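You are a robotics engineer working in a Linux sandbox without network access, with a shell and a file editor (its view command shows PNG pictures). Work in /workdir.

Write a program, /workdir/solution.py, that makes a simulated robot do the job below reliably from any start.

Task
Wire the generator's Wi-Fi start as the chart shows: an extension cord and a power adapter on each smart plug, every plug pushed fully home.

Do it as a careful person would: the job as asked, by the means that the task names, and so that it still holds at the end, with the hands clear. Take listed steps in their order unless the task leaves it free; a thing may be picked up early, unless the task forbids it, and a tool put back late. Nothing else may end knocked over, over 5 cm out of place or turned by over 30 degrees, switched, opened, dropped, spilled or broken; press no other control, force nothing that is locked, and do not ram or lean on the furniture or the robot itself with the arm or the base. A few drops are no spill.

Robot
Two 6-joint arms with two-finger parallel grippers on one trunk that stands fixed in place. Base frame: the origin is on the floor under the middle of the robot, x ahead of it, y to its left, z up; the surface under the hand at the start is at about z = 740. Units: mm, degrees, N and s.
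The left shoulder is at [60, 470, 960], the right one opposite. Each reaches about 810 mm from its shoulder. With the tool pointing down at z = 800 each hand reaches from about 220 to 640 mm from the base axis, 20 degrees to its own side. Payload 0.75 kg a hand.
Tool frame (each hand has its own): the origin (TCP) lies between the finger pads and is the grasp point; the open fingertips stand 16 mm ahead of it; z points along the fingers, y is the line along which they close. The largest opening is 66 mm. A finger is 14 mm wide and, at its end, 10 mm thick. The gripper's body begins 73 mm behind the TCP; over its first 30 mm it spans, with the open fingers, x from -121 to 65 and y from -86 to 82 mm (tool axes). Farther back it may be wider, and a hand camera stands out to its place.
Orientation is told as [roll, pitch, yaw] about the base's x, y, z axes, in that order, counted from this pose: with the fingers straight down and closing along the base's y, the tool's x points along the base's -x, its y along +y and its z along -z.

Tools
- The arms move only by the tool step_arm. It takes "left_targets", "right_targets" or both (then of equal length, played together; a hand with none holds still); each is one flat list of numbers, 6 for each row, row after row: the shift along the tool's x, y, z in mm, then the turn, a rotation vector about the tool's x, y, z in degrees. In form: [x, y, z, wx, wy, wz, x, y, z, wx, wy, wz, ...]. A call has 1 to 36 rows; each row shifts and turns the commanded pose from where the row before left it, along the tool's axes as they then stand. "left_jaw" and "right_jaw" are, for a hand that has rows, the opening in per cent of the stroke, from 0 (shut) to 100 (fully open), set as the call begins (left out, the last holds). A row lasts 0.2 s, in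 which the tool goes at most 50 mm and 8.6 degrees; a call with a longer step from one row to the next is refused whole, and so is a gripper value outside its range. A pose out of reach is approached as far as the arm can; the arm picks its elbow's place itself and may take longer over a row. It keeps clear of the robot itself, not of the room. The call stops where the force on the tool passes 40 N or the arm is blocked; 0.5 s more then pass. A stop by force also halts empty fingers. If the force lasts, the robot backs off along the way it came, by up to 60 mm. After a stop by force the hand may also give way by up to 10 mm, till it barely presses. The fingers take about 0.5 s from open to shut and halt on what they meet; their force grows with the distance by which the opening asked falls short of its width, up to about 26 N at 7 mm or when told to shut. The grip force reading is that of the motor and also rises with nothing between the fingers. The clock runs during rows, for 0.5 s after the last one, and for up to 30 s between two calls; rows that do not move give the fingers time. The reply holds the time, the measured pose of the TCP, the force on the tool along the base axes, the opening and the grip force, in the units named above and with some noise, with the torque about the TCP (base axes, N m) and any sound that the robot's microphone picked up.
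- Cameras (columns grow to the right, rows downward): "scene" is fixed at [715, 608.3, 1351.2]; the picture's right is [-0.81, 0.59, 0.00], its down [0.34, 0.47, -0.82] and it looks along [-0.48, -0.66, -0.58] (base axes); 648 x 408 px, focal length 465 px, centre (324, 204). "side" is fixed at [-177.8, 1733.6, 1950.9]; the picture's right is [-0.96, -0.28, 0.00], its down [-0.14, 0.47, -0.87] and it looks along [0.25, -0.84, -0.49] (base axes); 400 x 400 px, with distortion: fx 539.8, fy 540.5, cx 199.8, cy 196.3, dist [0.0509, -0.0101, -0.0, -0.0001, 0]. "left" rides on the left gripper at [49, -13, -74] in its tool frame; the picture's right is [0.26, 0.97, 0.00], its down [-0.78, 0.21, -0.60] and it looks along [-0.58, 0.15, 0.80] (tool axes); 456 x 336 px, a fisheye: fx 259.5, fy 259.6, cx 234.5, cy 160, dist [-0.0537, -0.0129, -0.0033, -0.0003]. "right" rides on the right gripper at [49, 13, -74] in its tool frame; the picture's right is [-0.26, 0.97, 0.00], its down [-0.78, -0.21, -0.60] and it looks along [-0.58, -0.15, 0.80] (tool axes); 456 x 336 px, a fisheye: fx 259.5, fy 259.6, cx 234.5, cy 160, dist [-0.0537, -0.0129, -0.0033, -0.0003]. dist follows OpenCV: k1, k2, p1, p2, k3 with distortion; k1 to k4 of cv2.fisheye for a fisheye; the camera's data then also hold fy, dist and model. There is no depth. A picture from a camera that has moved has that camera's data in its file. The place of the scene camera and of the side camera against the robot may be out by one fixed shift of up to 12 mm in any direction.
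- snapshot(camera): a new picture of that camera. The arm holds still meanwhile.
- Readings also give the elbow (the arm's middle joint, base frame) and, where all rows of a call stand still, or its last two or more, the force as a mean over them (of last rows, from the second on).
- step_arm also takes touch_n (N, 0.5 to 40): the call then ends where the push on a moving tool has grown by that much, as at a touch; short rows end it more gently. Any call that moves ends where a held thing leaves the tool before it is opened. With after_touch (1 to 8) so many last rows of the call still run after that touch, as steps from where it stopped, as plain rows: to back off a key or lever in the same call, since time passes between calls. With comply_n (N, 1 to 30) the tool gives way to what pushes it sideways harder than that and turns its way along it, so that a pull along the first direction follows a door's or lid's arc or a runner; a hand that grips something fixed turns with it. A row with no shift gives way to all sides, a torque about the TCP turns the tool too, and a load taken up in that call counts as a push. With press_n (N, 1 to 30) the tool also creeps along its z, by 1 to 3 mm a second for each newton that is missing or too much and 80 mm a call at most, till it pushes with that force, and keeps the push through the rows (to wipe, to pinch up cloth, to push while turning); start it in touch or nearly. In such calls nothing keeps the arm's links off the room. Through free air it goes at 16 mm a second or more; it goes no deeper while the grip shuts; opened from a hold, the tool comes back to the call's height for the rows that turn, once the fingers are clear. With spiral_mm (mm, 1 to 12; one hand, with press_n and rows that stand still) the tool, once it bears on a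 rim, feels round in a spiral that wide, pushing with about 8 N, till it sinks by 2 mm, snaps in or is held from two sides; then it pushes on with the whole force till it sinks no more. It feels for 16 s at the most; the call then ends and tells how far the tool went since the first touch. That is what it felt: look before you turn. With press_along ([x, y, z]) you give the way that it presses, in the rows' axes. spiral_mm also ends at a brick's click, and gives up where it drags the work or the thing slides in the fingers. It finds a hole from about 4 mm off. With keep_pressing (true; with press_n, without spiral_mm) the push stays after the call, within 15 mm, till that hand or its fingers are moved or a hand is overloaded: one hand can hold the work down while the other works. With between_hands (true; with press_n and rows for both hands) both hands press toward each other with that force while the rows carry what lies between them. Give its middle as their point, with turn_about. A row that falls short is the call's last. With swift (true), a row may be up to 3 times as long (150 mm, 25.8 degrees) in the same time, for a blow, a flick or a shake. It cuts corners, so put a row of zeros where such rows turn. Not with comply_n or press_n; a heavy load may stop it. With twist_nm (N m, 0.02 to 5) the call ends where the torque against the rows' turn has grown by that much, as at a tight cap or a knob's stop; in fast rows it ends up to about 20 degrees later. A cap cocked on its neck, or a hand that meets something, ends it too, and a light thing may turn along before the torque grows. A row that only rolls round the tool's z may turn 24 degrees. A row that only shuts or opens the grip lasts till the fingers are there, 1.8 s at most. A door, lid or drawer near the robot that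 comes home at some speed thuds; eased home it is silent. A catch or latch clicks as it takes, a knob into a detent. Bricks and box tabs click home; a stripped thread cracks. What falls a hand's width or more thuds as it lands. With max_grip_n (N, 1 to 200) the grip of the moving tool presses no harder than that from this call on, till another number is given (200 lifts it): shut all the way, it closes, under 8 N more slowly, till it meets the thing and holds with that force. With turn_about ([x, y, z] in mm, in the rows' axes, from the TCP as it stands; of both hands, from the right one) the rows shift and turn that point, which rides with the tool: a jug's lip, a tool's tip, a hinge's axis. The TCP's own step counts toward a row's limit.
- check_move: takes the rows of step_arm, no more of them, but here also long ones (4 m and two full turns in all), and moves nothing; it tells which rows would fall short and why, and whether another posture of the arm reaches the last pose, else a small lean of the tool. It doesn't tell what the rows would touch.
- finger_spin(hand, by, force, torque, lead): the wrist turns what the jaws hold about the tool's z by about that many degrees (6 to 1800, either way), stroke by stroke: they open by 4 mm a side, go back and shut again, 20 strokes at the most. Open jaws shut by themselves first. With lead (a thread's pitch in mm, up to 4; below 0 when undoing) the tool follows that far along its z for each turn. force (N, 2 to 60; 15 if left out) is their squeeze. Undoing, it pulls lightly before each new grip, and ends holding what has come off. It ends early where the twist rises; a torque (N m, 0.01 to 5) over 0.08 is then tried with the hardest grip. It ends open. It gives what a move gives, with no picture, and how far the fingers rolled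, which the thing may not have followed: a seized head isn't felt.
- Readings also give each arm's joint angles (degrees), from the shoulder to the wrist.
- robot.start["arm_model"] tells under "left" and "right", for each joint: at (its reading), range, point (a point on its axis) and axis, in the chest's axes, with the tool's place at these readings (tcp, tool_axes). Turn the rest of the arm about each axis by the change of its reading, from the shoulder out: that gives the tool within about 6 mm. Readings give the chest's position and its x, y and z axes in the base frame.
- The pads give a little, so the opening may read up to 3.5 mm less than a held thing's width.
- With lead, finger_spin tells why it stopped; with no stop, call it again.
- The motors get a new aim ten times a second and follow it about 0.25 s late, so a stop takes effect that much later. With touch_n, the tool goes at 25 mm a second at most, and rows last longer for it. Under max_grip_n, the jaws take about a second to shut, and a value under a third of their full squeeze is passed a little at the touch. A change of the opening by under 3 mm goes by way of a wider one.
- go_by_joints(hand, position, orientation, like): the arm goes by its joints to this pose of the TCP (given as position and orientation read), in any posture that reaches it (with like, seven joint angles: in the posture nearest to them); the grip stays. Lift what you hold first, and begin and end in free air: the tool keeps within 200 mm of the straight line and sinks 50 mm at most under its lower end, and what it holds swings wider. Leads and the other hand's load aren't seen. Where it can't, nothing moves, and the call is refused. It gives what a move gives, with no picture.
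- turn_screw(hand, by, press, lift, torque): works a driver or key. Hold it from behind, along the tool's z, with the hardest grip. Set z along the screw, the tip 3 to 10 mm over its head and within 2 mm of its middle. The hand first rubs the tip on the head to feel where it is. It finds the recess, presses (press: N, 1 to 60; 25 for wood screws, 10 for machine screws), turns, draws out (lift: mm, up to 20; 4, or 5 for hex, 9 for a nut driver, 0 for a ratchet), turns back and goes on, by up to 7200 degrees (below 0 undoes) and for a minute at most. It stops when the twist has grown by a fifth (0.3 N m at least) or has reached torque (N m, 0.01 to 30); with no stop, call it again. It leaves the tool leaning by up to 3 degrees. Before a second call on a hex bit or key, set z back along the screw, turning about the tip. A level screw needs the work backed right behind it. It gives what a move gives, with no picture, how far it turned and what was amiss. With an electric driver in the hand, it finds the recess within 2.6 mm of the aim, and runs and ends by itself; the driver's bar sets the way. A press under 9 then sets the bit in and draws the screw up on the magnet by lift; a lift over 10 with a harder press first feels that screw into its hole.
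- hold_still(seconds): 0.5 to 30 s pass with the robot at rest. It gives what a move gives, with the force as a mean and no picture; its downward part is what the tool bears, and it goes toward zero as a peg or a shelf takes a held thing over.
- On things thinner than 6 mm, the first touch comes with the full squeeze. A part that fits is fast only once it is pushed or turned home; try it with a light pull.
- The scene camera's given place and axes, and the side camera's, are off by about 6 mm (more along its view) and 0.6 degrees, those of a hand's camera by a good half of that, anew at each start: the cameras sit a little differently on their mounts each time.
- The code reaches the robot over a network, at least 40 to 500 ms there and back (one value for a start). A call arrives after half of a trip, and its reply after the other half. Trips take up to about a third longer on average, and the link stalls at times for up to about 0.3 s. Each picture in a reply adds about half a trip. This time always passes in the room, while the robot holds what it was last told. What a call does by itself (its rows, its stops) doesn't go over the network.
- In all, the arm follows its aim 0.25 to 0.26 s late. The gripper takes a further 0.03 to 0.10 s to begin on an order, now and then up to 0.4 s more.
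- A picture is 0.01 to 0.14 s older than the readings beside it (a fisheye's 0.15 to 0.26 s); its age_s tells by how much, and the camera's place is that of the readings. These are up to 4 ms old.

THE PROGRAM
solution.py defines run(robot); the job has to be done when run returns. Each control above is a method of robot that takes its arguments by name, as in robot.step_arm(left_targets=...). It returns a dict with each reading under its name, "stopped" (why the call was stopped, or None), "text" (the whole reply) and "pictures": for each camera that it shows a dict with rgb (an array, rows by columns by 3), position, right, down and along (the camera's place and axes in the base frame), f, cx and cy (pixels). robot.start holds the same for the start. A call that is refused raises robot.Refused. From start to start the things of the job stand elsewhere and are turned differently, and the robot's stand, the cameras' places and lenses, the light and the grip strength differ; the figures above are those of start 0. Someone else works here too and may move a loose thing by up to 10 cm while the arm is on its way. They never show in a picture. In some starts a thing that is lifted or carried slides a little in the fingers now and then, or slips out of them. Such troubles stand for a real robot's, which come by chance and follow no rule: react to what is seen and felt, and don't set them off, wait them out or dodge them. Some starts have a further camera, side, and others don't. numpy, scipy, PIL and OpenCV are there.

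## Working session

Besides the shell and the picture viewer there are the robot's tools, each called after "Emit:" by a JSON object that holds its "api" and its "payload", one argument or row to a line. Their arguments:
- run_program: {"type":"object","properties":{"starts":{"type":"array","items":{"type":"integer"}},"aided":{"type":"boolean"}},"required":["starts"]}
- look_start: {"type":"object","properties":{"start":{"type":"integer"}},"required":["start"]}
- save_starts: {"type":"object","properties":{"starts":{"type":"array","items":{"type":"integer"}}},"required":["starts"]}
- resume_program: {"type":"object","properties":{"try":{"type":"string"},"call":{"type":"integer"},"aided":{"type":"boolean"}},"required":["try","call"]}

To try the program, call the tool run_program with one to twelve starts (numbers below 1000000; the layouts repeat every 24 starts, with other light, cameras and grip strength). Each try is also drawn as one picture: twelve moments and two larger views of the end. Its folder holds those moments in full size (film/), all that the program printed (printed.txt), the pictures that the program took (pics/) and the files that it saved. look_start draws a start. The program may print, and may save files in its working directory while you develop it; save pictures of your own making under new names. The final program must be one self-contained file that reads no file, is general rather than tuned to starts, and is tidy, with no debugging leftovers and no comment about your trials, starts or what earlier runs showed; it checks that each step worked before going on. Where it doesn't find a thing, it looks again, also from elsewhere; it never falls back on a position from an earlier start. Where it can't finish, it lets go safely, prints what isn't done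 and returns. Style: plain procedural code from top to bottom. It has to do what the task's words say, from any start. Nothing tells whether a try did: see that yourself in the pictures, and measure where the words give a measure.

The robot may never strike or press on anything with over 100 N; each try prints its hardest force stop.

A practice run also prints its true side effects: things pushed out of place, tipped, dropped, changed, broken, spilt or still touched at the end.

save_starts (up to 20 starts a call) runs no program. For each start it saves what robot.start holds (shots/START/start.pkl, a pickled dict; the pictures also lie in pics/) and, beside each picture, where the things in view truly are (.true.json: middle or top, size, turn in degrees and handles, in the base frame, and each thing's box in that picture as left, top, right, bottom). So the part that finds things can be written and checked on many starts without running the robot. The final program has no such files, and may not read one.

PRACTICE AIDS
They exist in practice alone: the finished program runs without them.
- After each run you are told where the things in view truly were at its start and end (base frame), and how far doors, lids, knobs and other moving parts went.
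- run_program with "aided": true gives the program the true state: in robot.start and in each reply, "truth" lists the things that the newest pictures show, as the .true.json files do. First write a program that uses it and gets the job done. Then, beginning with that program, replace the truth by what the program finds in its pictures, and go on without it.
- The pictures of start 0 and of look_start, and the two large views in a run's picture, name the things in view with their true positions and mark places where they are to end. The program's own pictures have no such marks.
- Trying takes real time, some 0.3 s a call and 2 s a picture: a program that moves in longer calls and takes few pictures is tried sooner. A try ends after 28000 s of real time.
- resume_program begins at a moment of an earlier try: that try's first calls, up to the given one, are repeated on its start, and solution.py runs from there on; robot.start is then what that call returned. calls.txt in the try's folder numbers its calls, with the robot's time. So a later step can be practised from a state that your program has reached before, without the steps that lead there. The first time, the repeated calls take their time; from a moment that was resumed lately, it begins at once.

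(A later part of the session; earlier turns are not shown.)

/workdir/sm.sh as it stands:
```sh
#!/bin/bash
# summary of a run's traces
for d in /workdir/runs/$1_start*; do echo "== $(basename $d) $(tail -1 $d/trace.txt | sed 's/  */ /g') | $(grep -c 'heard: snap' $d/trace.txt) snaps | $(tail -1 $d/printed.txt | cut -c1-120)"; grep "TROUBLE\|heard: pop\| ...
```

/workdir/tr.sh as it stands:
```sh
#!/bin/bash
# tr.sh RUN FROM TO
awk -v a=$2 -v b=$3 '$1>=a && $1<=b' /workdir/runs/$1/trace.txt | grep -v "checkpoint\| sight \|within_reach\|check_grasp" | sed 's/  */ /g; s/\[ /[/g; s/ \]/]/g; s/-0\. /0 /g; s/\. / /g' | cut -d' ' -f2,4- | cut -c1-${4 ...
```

```bash
cd /workdir; ./sm.sh 037 6; cat > ev.sh <<'E'
#!/bin/bash
# ev.sh RUN FROM TO [n]: main events
/workdir/tr.sh $1 $2 $3 150 | grep -v "fit m\|run_up\|pair\| r p\| l p\|let_go\|glance\|park\|find\|tips\|recover\| pick \|pads\|stand_by\|enter\| push " | head -${4:-80}
E
chmod +x ev.sh; ./ev.sh 037_start81 230 700 110
```

```text
== 037_start58  691 1505 end: real 2571 s, cpu 149 s, mem 381 | 8 snaps | Everything is plugged in.
518 the green plug is not where it was
549 something is in the way at the green plug
578 something is in the way at the green plug
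596 something is in the way at the green plug
630 something is in the way at the green plug
== 037_start60  453 880 end: real 1671 s, cpu 81 s, mem 249 | 8 snaps | Everything is plugged in.
== 037_start61  503 908 end: real 1697 s, cpu 85 s, mem 246 | 8 snaps | Everything is plugged in.
== 037_start62  450 861 end: real 1752 s, cpu 81 s, mem 247 | 8 snaps | Everything is plugged in.
== 037_start63 1470 3153 end: real 4520 s, cpu 377 s, mem 252 | 6 snaps | Not plugged in: orange plug, green plug.
398 the hand does not settle over the orange socket
600 the orange plug is nowhere to be seen
651 the orange plug is nowhere to be seen
702 the orange plug is nowhere to be seen
753 the green plug is nowhere to be seen
804 the green plug is nowhere to be seen
== 037_start64  521 1252 end: real 2084 s, cpu 112 s, mem 246 | 8 snaps | Everything is plugged in.
445 stopped in row 1 (left hand): the force on the tool passed its limit at 40 N
== 037_start79  800 1782 end: real 2783 s, cpu 168 s, mem 383 | 8 snaps | Everything is plugged in.
494 the orange plug is out of reach
660 the green plug is out of reach
693 something is in the way at the green plug
726 something is in the way at the green plug
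== 037_start81  997 2197 end: real 3171 s, cpu 205 s, mem 247 | 7 snaps | Not plugged in: orange socket.
400 something is in the way at the orange socket
420 something is in the way at the orange socket
463 something is in the way at the orange socket
578 stopped in row 6 (left hand): the force on the tool passed its limit at 41 N
592 stopped in row 1 (left hand): the force on the tool passed its limit at 40 N
604 stopped in row 1 (left hand): the force on the tool passed its limit at 40 N
== 037_start83  586 1186 end: real 2158 s, cpu 99 s, mem 248 | 8 snaps | Everything is plugged in.
38 the START barrel is not seen at the relay
235 before shutting: miss (base) [0.3 -0.9 -0.3] F [1.4 -1.3 0.]
237 opening 25.9
238 meeting green socket [0 0 0.]/180
238 meet [312 -51 798.]/-90 [307 -130 794.]/90
241 insert right green socket [0 0 0.]/180
259 TEXT ['heard: snap']
263 lay_down right
263 put_down right [312 -147 756.]/90
267 join red smart plug 180 STOP adapter [-37 0 0.]/0
270 fetch red smart plug  0 left
273 take right red smart plug G((-18.5, 5.1) f0 s0 t12) False
280 before shutting: miss (base) [-0.6 -0.2 1.4] F [1.4 1.3 1.1]
282 opening 61.0
282 put_down right [420 12 756.]/118
292 fetch STOP adapter  0 right
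292 take right STOP adapter G((-18, 0) f0 s0 t0) False
297 before shutting: miss (base) [1.2 -0.6 0.6] F [0.6 1.5 1.6]
299 opening 55.2
299 put_down right [514 -165 755.]/66
305 take right STOP adapter G((-18, 0) f0 s0 t35) True
311 before shutting: miss (base) [0.6 -0.2 0.4] F [-1.7 -0.6 1.4]
313 opening 55.1
317 take left red smart plug G((-18.5, 5.1) f180 s0 t35) True
326 before shutting: miss (base) [0.2 -0.1 0.1] F [-1.8 2 1.8]
328 opening 61.2
329 meeting red smart plug [-37 0 0.]/0
329 meet [437 -33 794.]/-66 [476 -107 796.]/114
332 insert right red smart plug [-37 0 0.]/0
364 TEXT ['heard: snap']
368 lay_down left
368 put_down left [478 -54 756.]/115
372 join orange socket 0 red smart plug [0 0 0.]/180
377 take right red smart plug G((-18.5, 5.1) f0 s0 t35) True
388 before shutting: miss (base) [0.5 0.6 -0.3] F [-1.8 0.1 0.8]
390 opening 61.4
394 take left orange socket G((-14, 0) f0 s0 t39) True
399 before shutting: miss (base) [1.4 -3 5.1] F [-5.1 6.1 11.5]
400 TROUBLE something is in the way at the orange socket
402 lay_down right
402 put_down right [469 -93 756.]/90
410 join orange socket 0 red smart plug [0 0 0.]/180
412 fetch orange socket  0 left
412 take left orange socket G((-40, 0) f180 s0 t-12) False
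419 before shutting: miss (base) [1.8 -1 5.4] F [-4.7 8.5 9.6]
420 TROUBLE something is in the way at the orange socket
424 join orange socket 0 red smart plug [0 0 0.]/180
426 fetch orange socket  0 left
426 take left orange socket G((-75, 0) f180 s0 t-12) False
431 before shutting: miss (base) [0.1 1.1 3.] F [-7.3 9.9 9.9]
433 opening 10.7
433 put_down left [328 109 750.]/-78
442 take right red smart plug G((-18.5, 5.1) f0 s0 t35) True
449 before shutting: miss (base) [-0.3 0.8 -0.1] F [-2.5 -1.6 2.2]
451 opening 61.1
455 take left orange socket G((-14, 0) f0 s0 t35) True
462 before shutting: miss (base) [2 -2.2 5.3] F [-5.9 7.5 12.7]
463 TROUBLE something is in the way at the orange socket
465 lay_down right
465 put_down right [456 -127 756.]/91
473 plug_into_box orange plug outlet STOP
473 uncover left orange plug
475 take left orange plug G((-14, 0) f0 s0 t35) True
480 before shutting: miss (base) [-0.8 -1.1 -0.1] F [-1.8 1.5 1.3]
482 opening 25.5
484 insert left outlet [0 31 0.]/180
563 TEXT ['heard: snap']
566 plug_into_box green plug outlet START
566 uncover left green plug
569 fetch green plug  0 left
569 take left green plug G((-105, 0) f180 s0 t0) False
578 TEXT ['stopped in row 6 (left hand): the force on the tool passed its limit at 41 N (the readings are from after the stop); the commanded pose is 
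578 TROUBLE stopped in row 6 (left hand): the force on the tool passed its limit at 41 N (the readings are from after the stop); the commanded pose is
582 plug_into_box green plug outlet START
582 uncover left green plug
584 fetch green plug  0 left
584 fetch green plug  8 left
584 take left green plug G((-40, 0) f180 s-12 t-35) False
591 before shutting: miss (base) [3 -0.3 3.6] F [-2.5 7 7.6]
592 TEXT ['stopped in row 1 (left hand): the force on the tool passed its limit at 40 N (the readings are from after the stop); the commanded pose is 
592 TROUBLE stopped in row 1 (left hand): the force on the tool passed its limit at 40 N (the readings are from after the stop); the commanded pose is
596 plug_into_box green plug outlet START
596 uncover left green plug
598 fetch green plug  0 left
598 fetch green plug  8 left
598 take left green plug G((-40, 0) f0 s-12 t24) False
603 before shutting: miss (base) [2.1 1 3.8] F [-4.9 9.7 10.3]
604 TEXT ['stopped in row 1 (left hand): the force on the tool passed its limit at 40 N (the readings are from after the stop); the commanded pose is 
604 TROUBLE stopped in row 1 (left hand): the force on the tool passed its limit at 40 N (the readings are from after the stop); the commanded pose is
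608 join orange socket 0 red smart plug [0 0 0.]/180
658 TROUBLE the orange socket is nowhere to be seen
659 join orange socket 0 red smart plug [0 0 0.]/180
```

View /workdir/runs/037_start81/film.png

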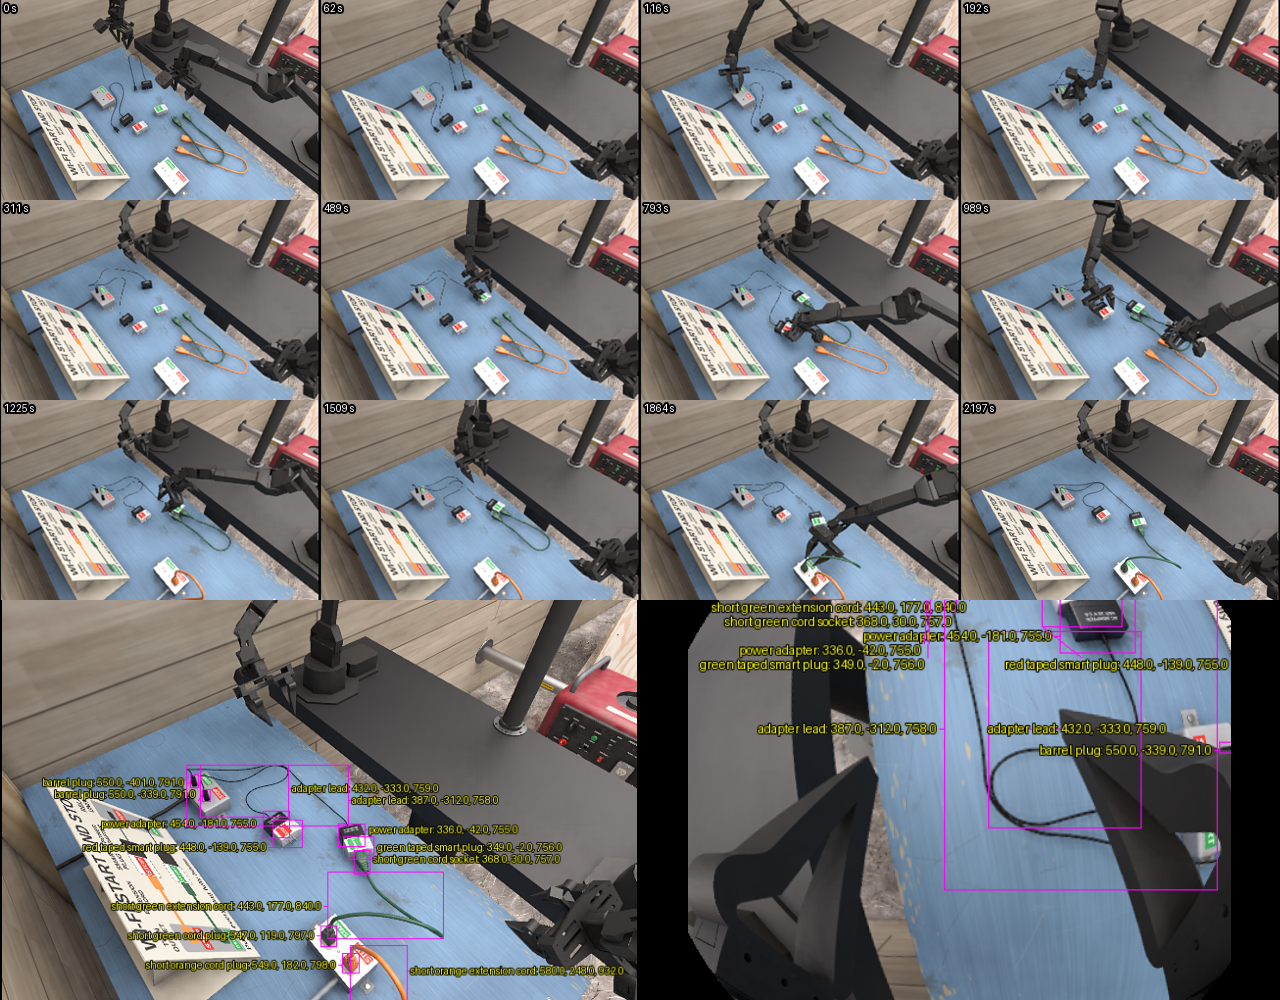

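```bash
cd /workdir && ls && wc -l src/*.py && cat ev.sh && cat sm.sh && cat tr.sh
```

```text
__pycache__
a1.py
a2.py
a3.py
crop.py
det0.pkl
det1.pkl
dev0.py
dev1.py
dev_arm.py
devviz.py
e1.py
e16.py
e17.py
e18.py
e19.py
ed.py
ev.sh
fits0.pkl
hook.py
lay0.pkl
lay1.pkl
mk.sh
mont.py
off.py
old
pics
runs
s1.py
s10.py
s11.py
s12.py
s13.py
s14.py
s15.py
s16.py
s17.py
s18.py
s19.py
s2.py
s20.py
s21.py
s22.py
s23.py
s24.py
s25.py
s26.py
s27.py
s28.py
s3.py
s30.py
s31.py
s32.py
s33.py
s34.py
s35.py
s36.py
s37.py
s38.py
s39.py
s4.py
s40.py
s41.py
s42.py
s43.py
s5.py
s6.py
s7.py
s8.py
s9.py
shots
show.py
sm.sh
solution.py
src
start0
t.py
t2.py
t3.py
tips.sh
tr.sh
v
vp.sh
   60 src/a_geom.py
  140 src/b_shapes.py
  231 src/c_vision.py
  130 src/d_detect.py
  223 src/e_arms.py
  163 src/f_room.py
  228 src/g_look.py
  346 src/h_handle.py
  260 src/i_insert.py
   55 src/j_run.py
 1836 total
#!/bin/bash
# ev.sh RUN FROM TO [n]: main events
/workdir/tr.sh $1 $2 $3 150 | grep -v "fit m\|run_up\|pair\| r p\| l p\|let_go\|glance\|park\|find\|tips\|recover\| pick \|pads\|stand_by\|enter\| push " | head -${4:-80}
#!/bin/bash
# summary of a run's traces
for d in /workdir/runs/$1_start*; do echo "== $(basename $d) $(tail -1 $d/trace.txt | sed 's/  */ /g') | $(grep -c 'heard: snap' $d/trace.txt) snaps | $(tail -1 $d/printed.txt | cut -c1-120)"; grep "TROUBLE\|heard: pop\|heard: thud" $d/trace.txt | sed 's/  */ /g; s/TROUBLE //' | cut -d' ' -f2,4- | cut -c1-80 | head -${2:-8}; done
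#!/bin/bash
# tr.sh RUN FROM TO
awk -v a=$2 -v b=$3 '$1>=a && $1<=b' /workdir/runs/$1/trace.txt | grep -v "checkpoint\| sight \|within_reach\|check_grasp" | sed 's/  */ /g; s/\[ /[/g; s/ \]/]/g; s/-0\. /0 /g; s/\. / /g' | cut -d' ' -f2,4- | cut -c1-${4:-150}
```

```bash
cd /workdir && cat src/a_geom.py src/b_shapes.py src/c_vision.py
```

```text
from collections import namedtuple
from contextlib import suppress
from functools import cache
from itertools import permutations, product

import cv2
import numpy as np
from scipy.optimize import least_squares
from scipy.spatial import ConvexHull
from scipy.spatial.transform import Rotation


# ---------------------------------------------------------------- poses

def turn(vector):
    """Rotation matrix of a rotation vector in degrees."""
    return cv2.Rodrigues(np.radians(np.array(vector, float)))[0]


def angles(R):
    """Rotation vector in degrees of a rotation matrix."""
    return Rotation.from_matrix(R[:3, :3]).as_rotvec(degrees=True)


def pose(position=(0, 0, 0), rotation=(0, 0, 0)):
    """4 x 4 pose from a position and a rotation matrix or vector."""
    T = np.eye(4)
    T[:3, :3] = rotation if np.ndim(rotation) == 2 else turn(rotation)
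    T[:3, 3] = position
    return T


def inverse(T):
    return pose(-T[:3, :3].T @ T[:3, 3], T[:3, :3].T)


def carry(T, points):
    return np.asarray(points, float) @ T[:3, :3].T + T[:3, 3]


def step(six):
    """The pose of a small shift and turn, and below its reverse."""
    return pose(six[:3], six[3:])


def offset(T):
    return np.r_[T[:3, 3], angles(T)]


def length(v):
    return float(np.linalg.norm(v))


def wrap(degrees):
    return (degrees + 180) % 360 - 180


def heading(T):
    return np.degrees(np.arctan2(T[1, 0], T[0, 0]))



# ---------------------------------------------------------------- the things, in mm
# A shape is a set of convex solids and flat marks, with spots that show (1) or lack (-1) a material when it lies flat.
# A connector's x axis points the way it is pushed in (a socket's: the way it faces) from the middle of its
# mating face. A box's z axis points out of its sockets.

def corners(wide, high, radius):
    """Outline of a rectangle with rounded corners, from its half sizes."""
    arc = np.radians(np.linspace(0, 90, 5))
    return np.array([(sx * (wide - radius) + radius * np.cos(a), sy * (high - radius) + radius * np.sin(a))
                     for k, (sx, sy) in enumerate([(1, 1), (-1, 1), (-1, -1), (1, -1)]) for a in arc + k * np.pi / 2])


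def loft(*sections):
    """A solid through cross sections (x, half width, half height, corner radius)."""
    return np.array([(x, y, z) for x, *size in sections for y, z in corners(*size)])


def block(low, high, radius):
    """A box with rounded edges."""
    middle, half = np.add(low, high) / 2, np.subtract(high, low) / 2
    return middle + loft(*[(way * (half[0] - radius + radius * np.sin(a)), half[1] - cut, half[2] - cut, radius - cut)
                           for way in (-1, 1) for a in np.radians([0, 30, 60, 85])
                           for cut in [radius * (1 - np.cos(a))]])


def rod(*sections):
    return loft(*[(x, radius, radius, radius - .01) for x, radius in sections])


def patch(x0, x1, y0, y1, z):
    return np.array([(x0, y0, z), (x1, y0, z), (x1, y1, z), (x0, y1, z)], float)


def plate(y, *size):
    return np.c_[corners(*size) + (0, y), np.zeros(20)]


def spots(material, sign, xs, ys, z):
    return [((x, y, z), material, sign) for x in xs for y in ys]


def slots(x, way):
    return [(np.array([(x, y - 1.3, -3.9), (x, y + 1.3, -3.9), (x, y + 1.3, 3.9), (x, y - 1.3, 3.9)])[::way], 'hole')
            for y in (-6.35, 6.35)]


BLADES = [(patch(0, 15.2, y - .8, y + .8, 3.15), 'white') for y in (-6.35, 6.35)]
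SOCKET_GAP = 31.1


def cord_end(mix, prongs):
    body = loft((0, 12.2, 9.65, 4.3), (-1.1, 13.3, 10.75, 5.4), (-19.7, 13.25, 10.15, 4.8), (-31.1, 9.7, 8.1, 5.45))
    tail = loft((-31.1, 9.85, 8.7, 5.45), (-51.4, 6, 6, 5.99))
    return {'solids': [(body, mix), (tail, mix), (rod((-50, 4), (-60, 5)), None)] + (BLADES if prongs else []),
            'marks': [] if prongs else slots(0, 1), 'rest': 10.5,
            'spots': spots(mix, 1, (-4, -11, -18, -25), (-7, 0, 7), 3) + spots(mix, 1, (-32, -39, -46), (0,), 3)
            + spots(mix, -1, (-4, -18), (-20, 20), 3) + spots(mix, -1, (-44, -56), (-14, 14), 3)
            + spots(mix, -1, (8,), (-9, 0, 9), 3)}


def smart_plug(mix):
    body = np.vstack([block((-37.1, -25.8, -15.5), (0, 19.8, 15.85), 2.85),
                      block((-37.1, -23.8, -13.9), (0, 35.95, 9.8), 2.85)])
    return {'solids': [(body, 'white')] + BLADES,
            'marks': [(patch(-34, -3.25, -19.45, 10.2, 15.95), mix)] + slots(-37.1, -1), 'rest': 15.5,
            'spots': spots(mix, 1, (-30, -25, -12, -7), (-15, -5, 6), 15)
            + spots('white', 1, (-30, -18, -7), (15, 22, 29), 15) + spots('bench', 1, (-52, 14), (-18, 22), 0)
            + spots('bench', 1, (-18,), (-38, 48), 0)}


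def adapter():
    return {'solids': [(block((-35.9, -27.7, -15), (0, 27.7, 15), 2.4), 'black'),
                       (rod((-35.9, 3.5), (-47, 2.5)), None)] + BLADES, 'marks': [], 'rest': 15.,
            'spots': spots('black', 1, (-32, -18, -4), (-24, -10, 10, 24), 3) + spots('black', 1, (-42, -47), (0,), 3)
            + spots('black', -1, (-47, 11), (-20, 20), 3) + spots('black', -1, (-28, -8), (-39, 39), 3)
            + spots('black', -1, (8, 13), (0,), 3)}


def barrel():
    body = loft((0, 5.5, 5.5, 2), (-.85, 6.3, 6.3, 2.8), (-25, 6.3, 6.3, 2.8), (-25.85, 5.5, 5.5, 2))
    return {'solids': [(body, 'black'), (rod((-25.85, 3.7), (-37, 2)), 'black'),
                       (rod((0, 1.4), (7.3, 1.4), (8.5, .4)), 'white'), (rod((-36, 1.6), (-43, 2)), None)],
            'marks': [], 'rest': 6.4,
            'spots': spots('black', 1, (-3, -9, -16, -22), (-3, 3), 2) + spots('black', 1, (-29, -34), (0,), 2)
            + spots('black', -1, (-4, -14, -24), (-12, 12), 2) + spots('black', -1, (-36,), (-9, 9), 2)
            + spots('black', -1, (6, 11), (0,), 2)}


def labels(x):
    """START lies toward a box's -y, STOP toward its +y."""
    return [(patch(x, x + 16.85, y - 21.95, y + 21.95, .1), mix)
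            for y, mix in ((-SOCKET_GAP, 'green'), (SOCKET_GAP, 'red'))]


def label_spots(x):
    return (spots('green', 1, (x + 2.5, x + 14.5), (-49, -37, -25, -13), 0)
            + spots('red', 1, (x + 2.5, x + 14.5), (13, 25, 37, 49), 0) + spots('bench', -1, (-15, 20), (-54, 0, 54), 0))


def outlet():
    marks = labels(-40.45)
    for y in (-SOCKET_GAP, SOCKET_GAP):
        marks += [(patch(-3.9, 3.9, y + side - 1.35, y + side + 1.35, 0), 'hole') for side in (-6.35, 6.35)]
        marks += [(plate(y, 16.05, 18.55, 11.65), 'bright')]
    return {'solids': [(block((-44.75, -61.85, -38.2), (28.8, 61.85, .1), 1.1), 'white')], 'marks': marks,
            'rest': 38.2, 'spots': label_spots(-40.45)}


def relay():
    holes = [(plate(y, 3.07, 3.07, 3.06), 'hole') for y in (-SOCKET_GAP, SOCKET_GAP)]
    return {'solids': [(block((-47.5, -62.25, -37.45), (26.95, 62.25, 0), 4.85), 'white')],
            'marks': labels(-39.45) + holes, 'rest': 37.45, 'spots': label_spots(-39.45)}


def chart():
    """The easel, from the middle of its lower front edge."""
    across = range(-195, 196, 30)
    return {'solids': [(np.array([(x, y, z) for x, z in ((0, 0), (153, 265), (193, 0)) for y in (-210., 210)]), None)],
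            'marks': [], 'rest': 0.,
            'spots': spots('card', 1, (4,), across, 7) + spots('card', -1, (-7,), across, 0)
            + [spot for z in (7, 40, 80) for spot in spots('card', 1, (.58 * z,), (-203, -190, 190, 203), z)
               + spots('card', -1, (.58 * z,), (-230, -217, 217, 230), z)]}


def fingers(opening):
    """The two fingers in the tool's axes. Only their tips are matched; the rest just hides things."""
    tip = [(-1.87, .1, 17.02), (8.17, .1, 17.02), (7.62, 2.09, 18.13)]
    waist = [(16, 18.3, -22), (-6.5, 11.35, -22), (-15.7, 3.85, -22), (11.85, 4.9, -22)]
    base = [(-26.3, 6.75, -52), (14, 7.75, -45), (19.7, 26, -40), (-10, 20, -52)]
    root = [(x, y, z) for x, z in ((24, -40), (31, -52), (25, -75), (-20, -75), (-22, -52)) for y in (7, 32)]
    return {'solids': [(np.add(points, (0, opening / 2, 0)) * (1, side, 1), mix) for side in (1, -1)
                       for points, mix in ((tip + waist, 'black'), (waist + base, None), (root, None))], 'marks': []}


SHAPES = {'green socket': cord_end('moss', False), 'green plug': cord_end('moss', True),
          'orange socket': cord_end('orange', False), 'orange plug': cord_end('orange', True),
          'green smart plug': smart_plug('green'), 'red smart plug': smart_plug('red'),
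          'adapter': adapter(), 'barrel': barrel(), 'outlet': outlet(), 'relay': relay(), 'chart': chart()}
# ---------------------------------------------------------------- pictures

# Mixes of red, green and blue that are higher inside a material than around it.
MIXES = {'orange': (.6, 0, -.6), 'red': (.8, -.8, 0), 'green': (-.6, 1.2, -.6), 'moss': (-.3, .9, -1.1),
         'black': (-.15, -.15, -.5), 'white': (1.2, 0, -.6), 'bright': (.5, .5, 0), 'hole': (-.4, -.4, 0)}
BENCH_COLOUR = np.array([.8, 1., 1.21])


def develop(picture):
    """A picture with its colours scaled to those of the bench, and its lens."""
    rgb = np.asarray(picture['rgb'], np.float32)
    r, g, b = cv2.split(rgb + 6)
    bench = (b > 1.25 * r) & (g > 1.08 * r) & (b > 1.03 * g) & (g > 50)
    level = np.median(rgb[bench], axis=0) if bench.mean() > .02 else BENCH_COLOUR * 130
    gain = BENCH_COLOUR / level
    if level[2] > 235:
        gain[:] = gain[1]
    return {'rgb': rgb * gain.astype(np.float32), 'maps': {},
            'f': np.array([picture['f'], picture['fy']]), 'centre': np.array([picture['cx'], picture['cy']]),
            'dist': np.array(picture['dist'], float), 'blank': cv2.dilate(blank_corners(rgb), np.ones((9, 9)))}


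def blank_corners(rgb):
    """Where the picture ends: its rim and the corners outside the lens's circle."""
    rows, cols = np.indices(rgb.shape[:2])
    outside = np.hypot(rows - rgb.shape[0] / 2, cols - rgb.shape[1] / 2) > 246
    outside[[0, -1]] = outside[:, [0, -1]] = True
    return outside.astype(np.uint8)


def mix_map(view, mix, blur=.6):
    if (mix, blur) not in view['maps']:
        view['maps'][mix, blur] = cv2.GaussianBlur(view['rgb'] @ np.float32(MIXES[mix]), (0, 0), blur)
    return view['maps'][mix, blur]


def sample(image, pixels):
    flat = np.float32(pixels).reshape(-1, 2)
    count = len(flat)
    flat = np.resize(flat, (count // 256 + 1, 256, 2))
    values = cv2.remap(image, flat, None, cv2.INTER_LINEAR, borderMode=cv2.BORDER_REPLICATE)
    return values.reshape(-1, *image.shape[2:])[:count].reshape(*pixels.shape[:-1], *image.shape[2:])


def project(view, points):
    """Pixels of points given in the camera's axes."""
    across = np.hypot(points[..., 0], points[..., 1]) + 1e-9
    angle = np.minimum(np.arctan2(across, points[..., 2]), 1.45)
    bent = angle * np.polyval(np.r_[view['dist'][::-1], 1], angle ** 2)
    return points[..., :2] * (bent / across)[..., None] * view['f'] + view['centre']


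def rays(view, pixels):
    flat = (np.asarray(pixels, float) - view['centre']) / view['f']
    bent = np.hypot(flat[..., 0], flat[..., 1]) + 1e-9
    angle = bent
    for _ in range(8):
        angle = np.minimum(bent / np.polyval(np.r_[view['dist'][::-1], 1], angle ** 2), 1.45)
    return np.concatenate([flat * (np.sin(angle) / bent)[..., None], np.cos(angle)[..., None]], -1)


def in_picture(view, pixels):
    return sample(view['blank'], pixels) == 0


# ---------------------------------------------------------------- fitting shapes to pictures

def rim(points):
    """Indices of the corners on the outline of a convex solid, and the planes through the lens that bound it."""
    flat = points[:, :2] / np.maximum(points[:, 2:], .1 * np.hypot(points[:, :1], points[:, 1:2]) + 1e-3)
    corners = cv2.convexHull(np.float32(flat), returnPoints=False)[:, 0]
    lines = np.c_[flat[corners], np.ones(len(corners))]
    planes = np.cross(lines, np.roll(lines, -1, 0))
    return corners, planes / (np.linalg.norm(planes, axis=1, keepdims=True) + 1e-12)


def covers(shape, T):
    """What a shape at T in the camera's axes hides."""
    solids = [carry(T, solid) for solid, _ in shape['solids']]
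    return [rim(points)[1] for points in solids if points[:, 2].max() > 5]


def hidden(points, covering, margin):
    """Which points lie in the picture within the given outlines, widened by a margin in radians."""
    directions = points / np.linalg.norm(points, axis=-1, keepdims=True)
    result = np.zeros(points.shape[:-1], bool)
    for planes in covering:
        result |= (directions @ planes.T).min(-1) > -margin
    return result


def outline(view, shape, T, covering=(), spacing=3.):
    """Points on the visible edges of a shape at T: in its own axes, in pixels, with the outward normal."""
    solids = [(solid, mix, *rim(carry(T, solid))) for solid, mix in shape['solids']]
    eye = inverse(T)[:3, 3]
    loops = [(solid[corners], mix, [s[3] for s in solids if s[0] is not solid])
             for solid, mix, corners, _ in solids if mix]
    for mark, mix in shape['marks']:
        facing = np.cross(mark, np.roll(mark, -1, 0)).sum(0)
        sight = eye - mark.mean(0)
        if facing @ sight > .25 * length(facing) * length(sight):
            loops.append((mark[::-1], mix, [s[3] for s in solids[1:]]))
    found = []
    for number, (loop, mix, others) in enumerate(loops):
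        sides = np.roll(loop, -1, 0) - loop
        pixels = project(view, carry(T, loop))
        run = np.r_[0, np.cumsum(np.linalg.norm(np.roll(pixels, -1, 0) - pixels, axis=1) + 1e-6)]
        count = int(np.clip(run[-1] / spacing, 6, 300))
        place = np.interp((np.arange(count) + .5) * run[-1] / count, run, np.arange(len(run)))
        side = place.astype(int)
        points = loop[side] + sides[side] * (place - side)[:, None]
        seen = carry(T, points)
        pixels = project(view, seen)
        along = project(view, carry(T, points + sides[side] * 1e-3)) - pixels
        normals = along[:, ::-1] * [1, -1] / (np.linalg.norm(along, axis=1, keepdims=True) + 1e-12)
        own = ~hidden(seen, others, .004)
        shown = in_picture(view, pixels) & ~hidden(seen, covering, .012) & (seen[:, 2] > 10)
        found.append((points[own], pixels[own], normals[own], np.full(own.sum(), mix), shown[own],
                      np.full(own.sum(), number)))
    points, pixels, normals, mixes, shown, numbers = (np.concatenate(part) for part in zip(*found))
    return {'points': points[shown], 'pixels': pixels[shown], 'normals': normals[shown], 'mixes': mixes[shown],
            'loops': numbers[shown], 'share': shown.mean()}


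def find_edges(view, edge, reach):
    """For each outline point, how far outward the picture's edge lies, and how clear it is (0 to 1)."""
    shifts = np.arange(-2 * reach - 1.5, 2 * reach + 1.6, .5)
    lines = edge['pixels'][:, None] + edge['normals'][:, None] * shifts[:, None]
    profile = np.zeros(lines.shape[:2], np.float32)
    for mix in set(edge['mixes']):
        chosen = edge['mixes'] == mix
        profile[chosen] = sample(mix_map(view, mix), lines[chosen])
    drop = profile[:, :-3] - profile[:, 3:]
    shifts = (shifts[:-3] + shifts[3:]) / 2
    before, middle, after = drop[:, :-2], drop[:, 1:-1], drop[:, 2:]
    merit = np.where((middle >= before) & (middle > after), np.clip(middle, 0, .3), 0)
    best = np.argmax(merit * np.exp(-.5 * (shifts[1:-1] / reach) ** 2), axis=1)
    row = np.arange(len(best))
    a, b, c = before[row, best], middle[row, best], after[row, best]
    fine = np.clip(.25 * (c - a) / np.maximum(2 * b - a - c, 1e-6), -.25, .25)
    return shifts[1:-1][best] + fine, np.clip((merit[row, best] - .02) / .1, 0, 1)


def edge_equations(view, shape, T, covering, reach):
    """Normal equations for a step of the shape in its own axes, and how well its outline matches."""
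    edge = outline(view, shape, T, covering)
    if len(edge['points']) < 8:
        return np.zeros((6, 6)), np.zeros(6), 0., 0.
    miss, clear = find_edges(view, edge, reach)
    seen = carry(T, edge['points'])
    slope = np.stack([np.sum((project(view, seen + .01 * T[:3, i]) - edge['pixels']) * edge['normals'], 1)
                      for i in range(3)], 1) / .01
    J = np.c_[slope, np.radians(np.cross(edge['points'], slope))]
    weight = clear / (1 + (miss / (.6 * reach)) ** 2) ** 2 / (.7 + .35 * reach) ** 2
    match = np.mean(clear * np.exp(-.5 * miss ** 2))
    return (J.T * weight) @ J, (J.T * weight) @ miss, match, edge['share']


def fit(view, shape, T, spread, covering=(), prior=None, reaches=(5, 4, 3, 2, 1.5, 1, 1)):
    """Refines a shape's pose in the camera's axes. The prior pose holds within the spread (mm, degrees)."""
    prior = T if prior is None else prior
    stiffness = np.diag(1 / np.square(np.array(spread, float)))
    for reach in reaches:
        H, g, match, share = edge_equations(view, shape, T, covering, reach)
        T = T @ step(np.linalg.solve(H + stiffness, g + stiffness @ offset(inverse(T) @ prior)))
    return {'T': T, 'match': match, 'share': share, 'H': H}


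def search(view, shape, poses, radius, covering=(), keep=4):
    """The best matches among the given poses, each shifted across the picture by up to radius pixels."""
    stride = 2 if radius < 40 else 3
    grid = np.arange(-(radius // stride), radius // stride + 1, dtype=int) * stride
    shifts = np.stack(np.meshgrid(grid, grid), -1).reshape(-1, 2)
    shifts = shifts[np.hypot(*shifts.T) <= radius]
    pad = int(radius) + 2
    width = view['blank'].shape[1] + 2 * pad
    slopes, results = {}, []
    for T in poses:
        edge = outline(view, shape, T, covering, spacing=5.)
        if len(edge['points']) < 8:
            continue
        index = (np.round(edge['pixels']).astype(int) + pad) @ [1, width]
        total = 0
        for mix in set(edge['mixes']):
            if mix not in slopes:
                smooth = mix_map(view, mix, 1.5)
                slopes[mix] = [np.pad(np.gradient(smooth, axis=axis) * (view['blank'] == 0), pad).ravel()
                               for axis in (1, 0)]
            chosen = edge['mixes'] == mix
            where = index[chosen, None] + shifts @ [1, width]
            dx, dy = slopes[mix][0][where], slopes[mix][1][where]
            nx, ny = np.float32(edge['normals'][chosen].T[..., None])
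            drop = -(dx * nx + dy * ny) - .7 * np.abs(dx * ny - dy * nx)
            total = total + np.clip(drop / .05, 0, 1).sum(0)
        best = np.argmax(total)
        middle = carry(T, edge['points'].mean(0))
        moved = rays(view, project(view, middle) + shifts[best]) * length(middle)
        results.append((total[best] / (len(index) + 8), pose(moved - middle) @ T))
    return [T for _, T in sorted(results, key=lambda result: -result[0])[:keep]]


def adjoint(T):
    """Turns a small step taken before T into the same step taken after it."""
    R = T[:3, :3].T
    return np.block([[R, R @ np.radians(np.cross(T[:3, 3], np.eye(3)))], [np.zeros((3, 3)), R]])


def fit_pair(views, shapes, poses, priors, spreads):
    """Fits two shapes in one or two views. The poses are the second shape in the first one's axes, the first shape
    in the first view and, with two views, the second shape in the second view."""
    stiffness = np.diag(1 / np.square(np.ravel(spreads).astype(float)))
    for reach in (8, 6, 4, 3, 2, 1.5, 1, 1):
        H = stiffness.copy()
        g = stiffness @ np.concatenate([offset(inverse(T) @ prior) for T, prior in zip(poses, priors)])
        matches = []
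        for k, view in enumerate(views):
            across = inverse(poses[0]) if k else poses[0]
            own, other = np.zeros((2, 6, len(H)))
            own[:, 6 * k + 6:6 * k + 12] = np.eye(6)
            other[:, 6 * k + 6:6 * k + 12] = adjoint(across)
            other[:, :6] = -adjoint(across) if k else np.eye(6)
            sightings = [(shapes[k], poses[k + 1], own), (shapes[1 - k], poses[k + 1] @ across, other)]
            for (shape, T, J), beside in zip(sightings, sightings[::-1]):
                in_front = len(views) == 1 and shape is shapes[0]
                covering = view['covering'] + ([] if in_front else covers(*beside[:2]))
                h, pull, match, _ = edge_equations(view, shape, T, covering, reach)
                H += J.T @ h @ J
                g += J.T @ pull
                matches.append(match)
        poses = [T @ step(change) for T, change in zip(poses, np.linalg.solve(H, g).reshape(-1, 6))]
    return poses, matches
```

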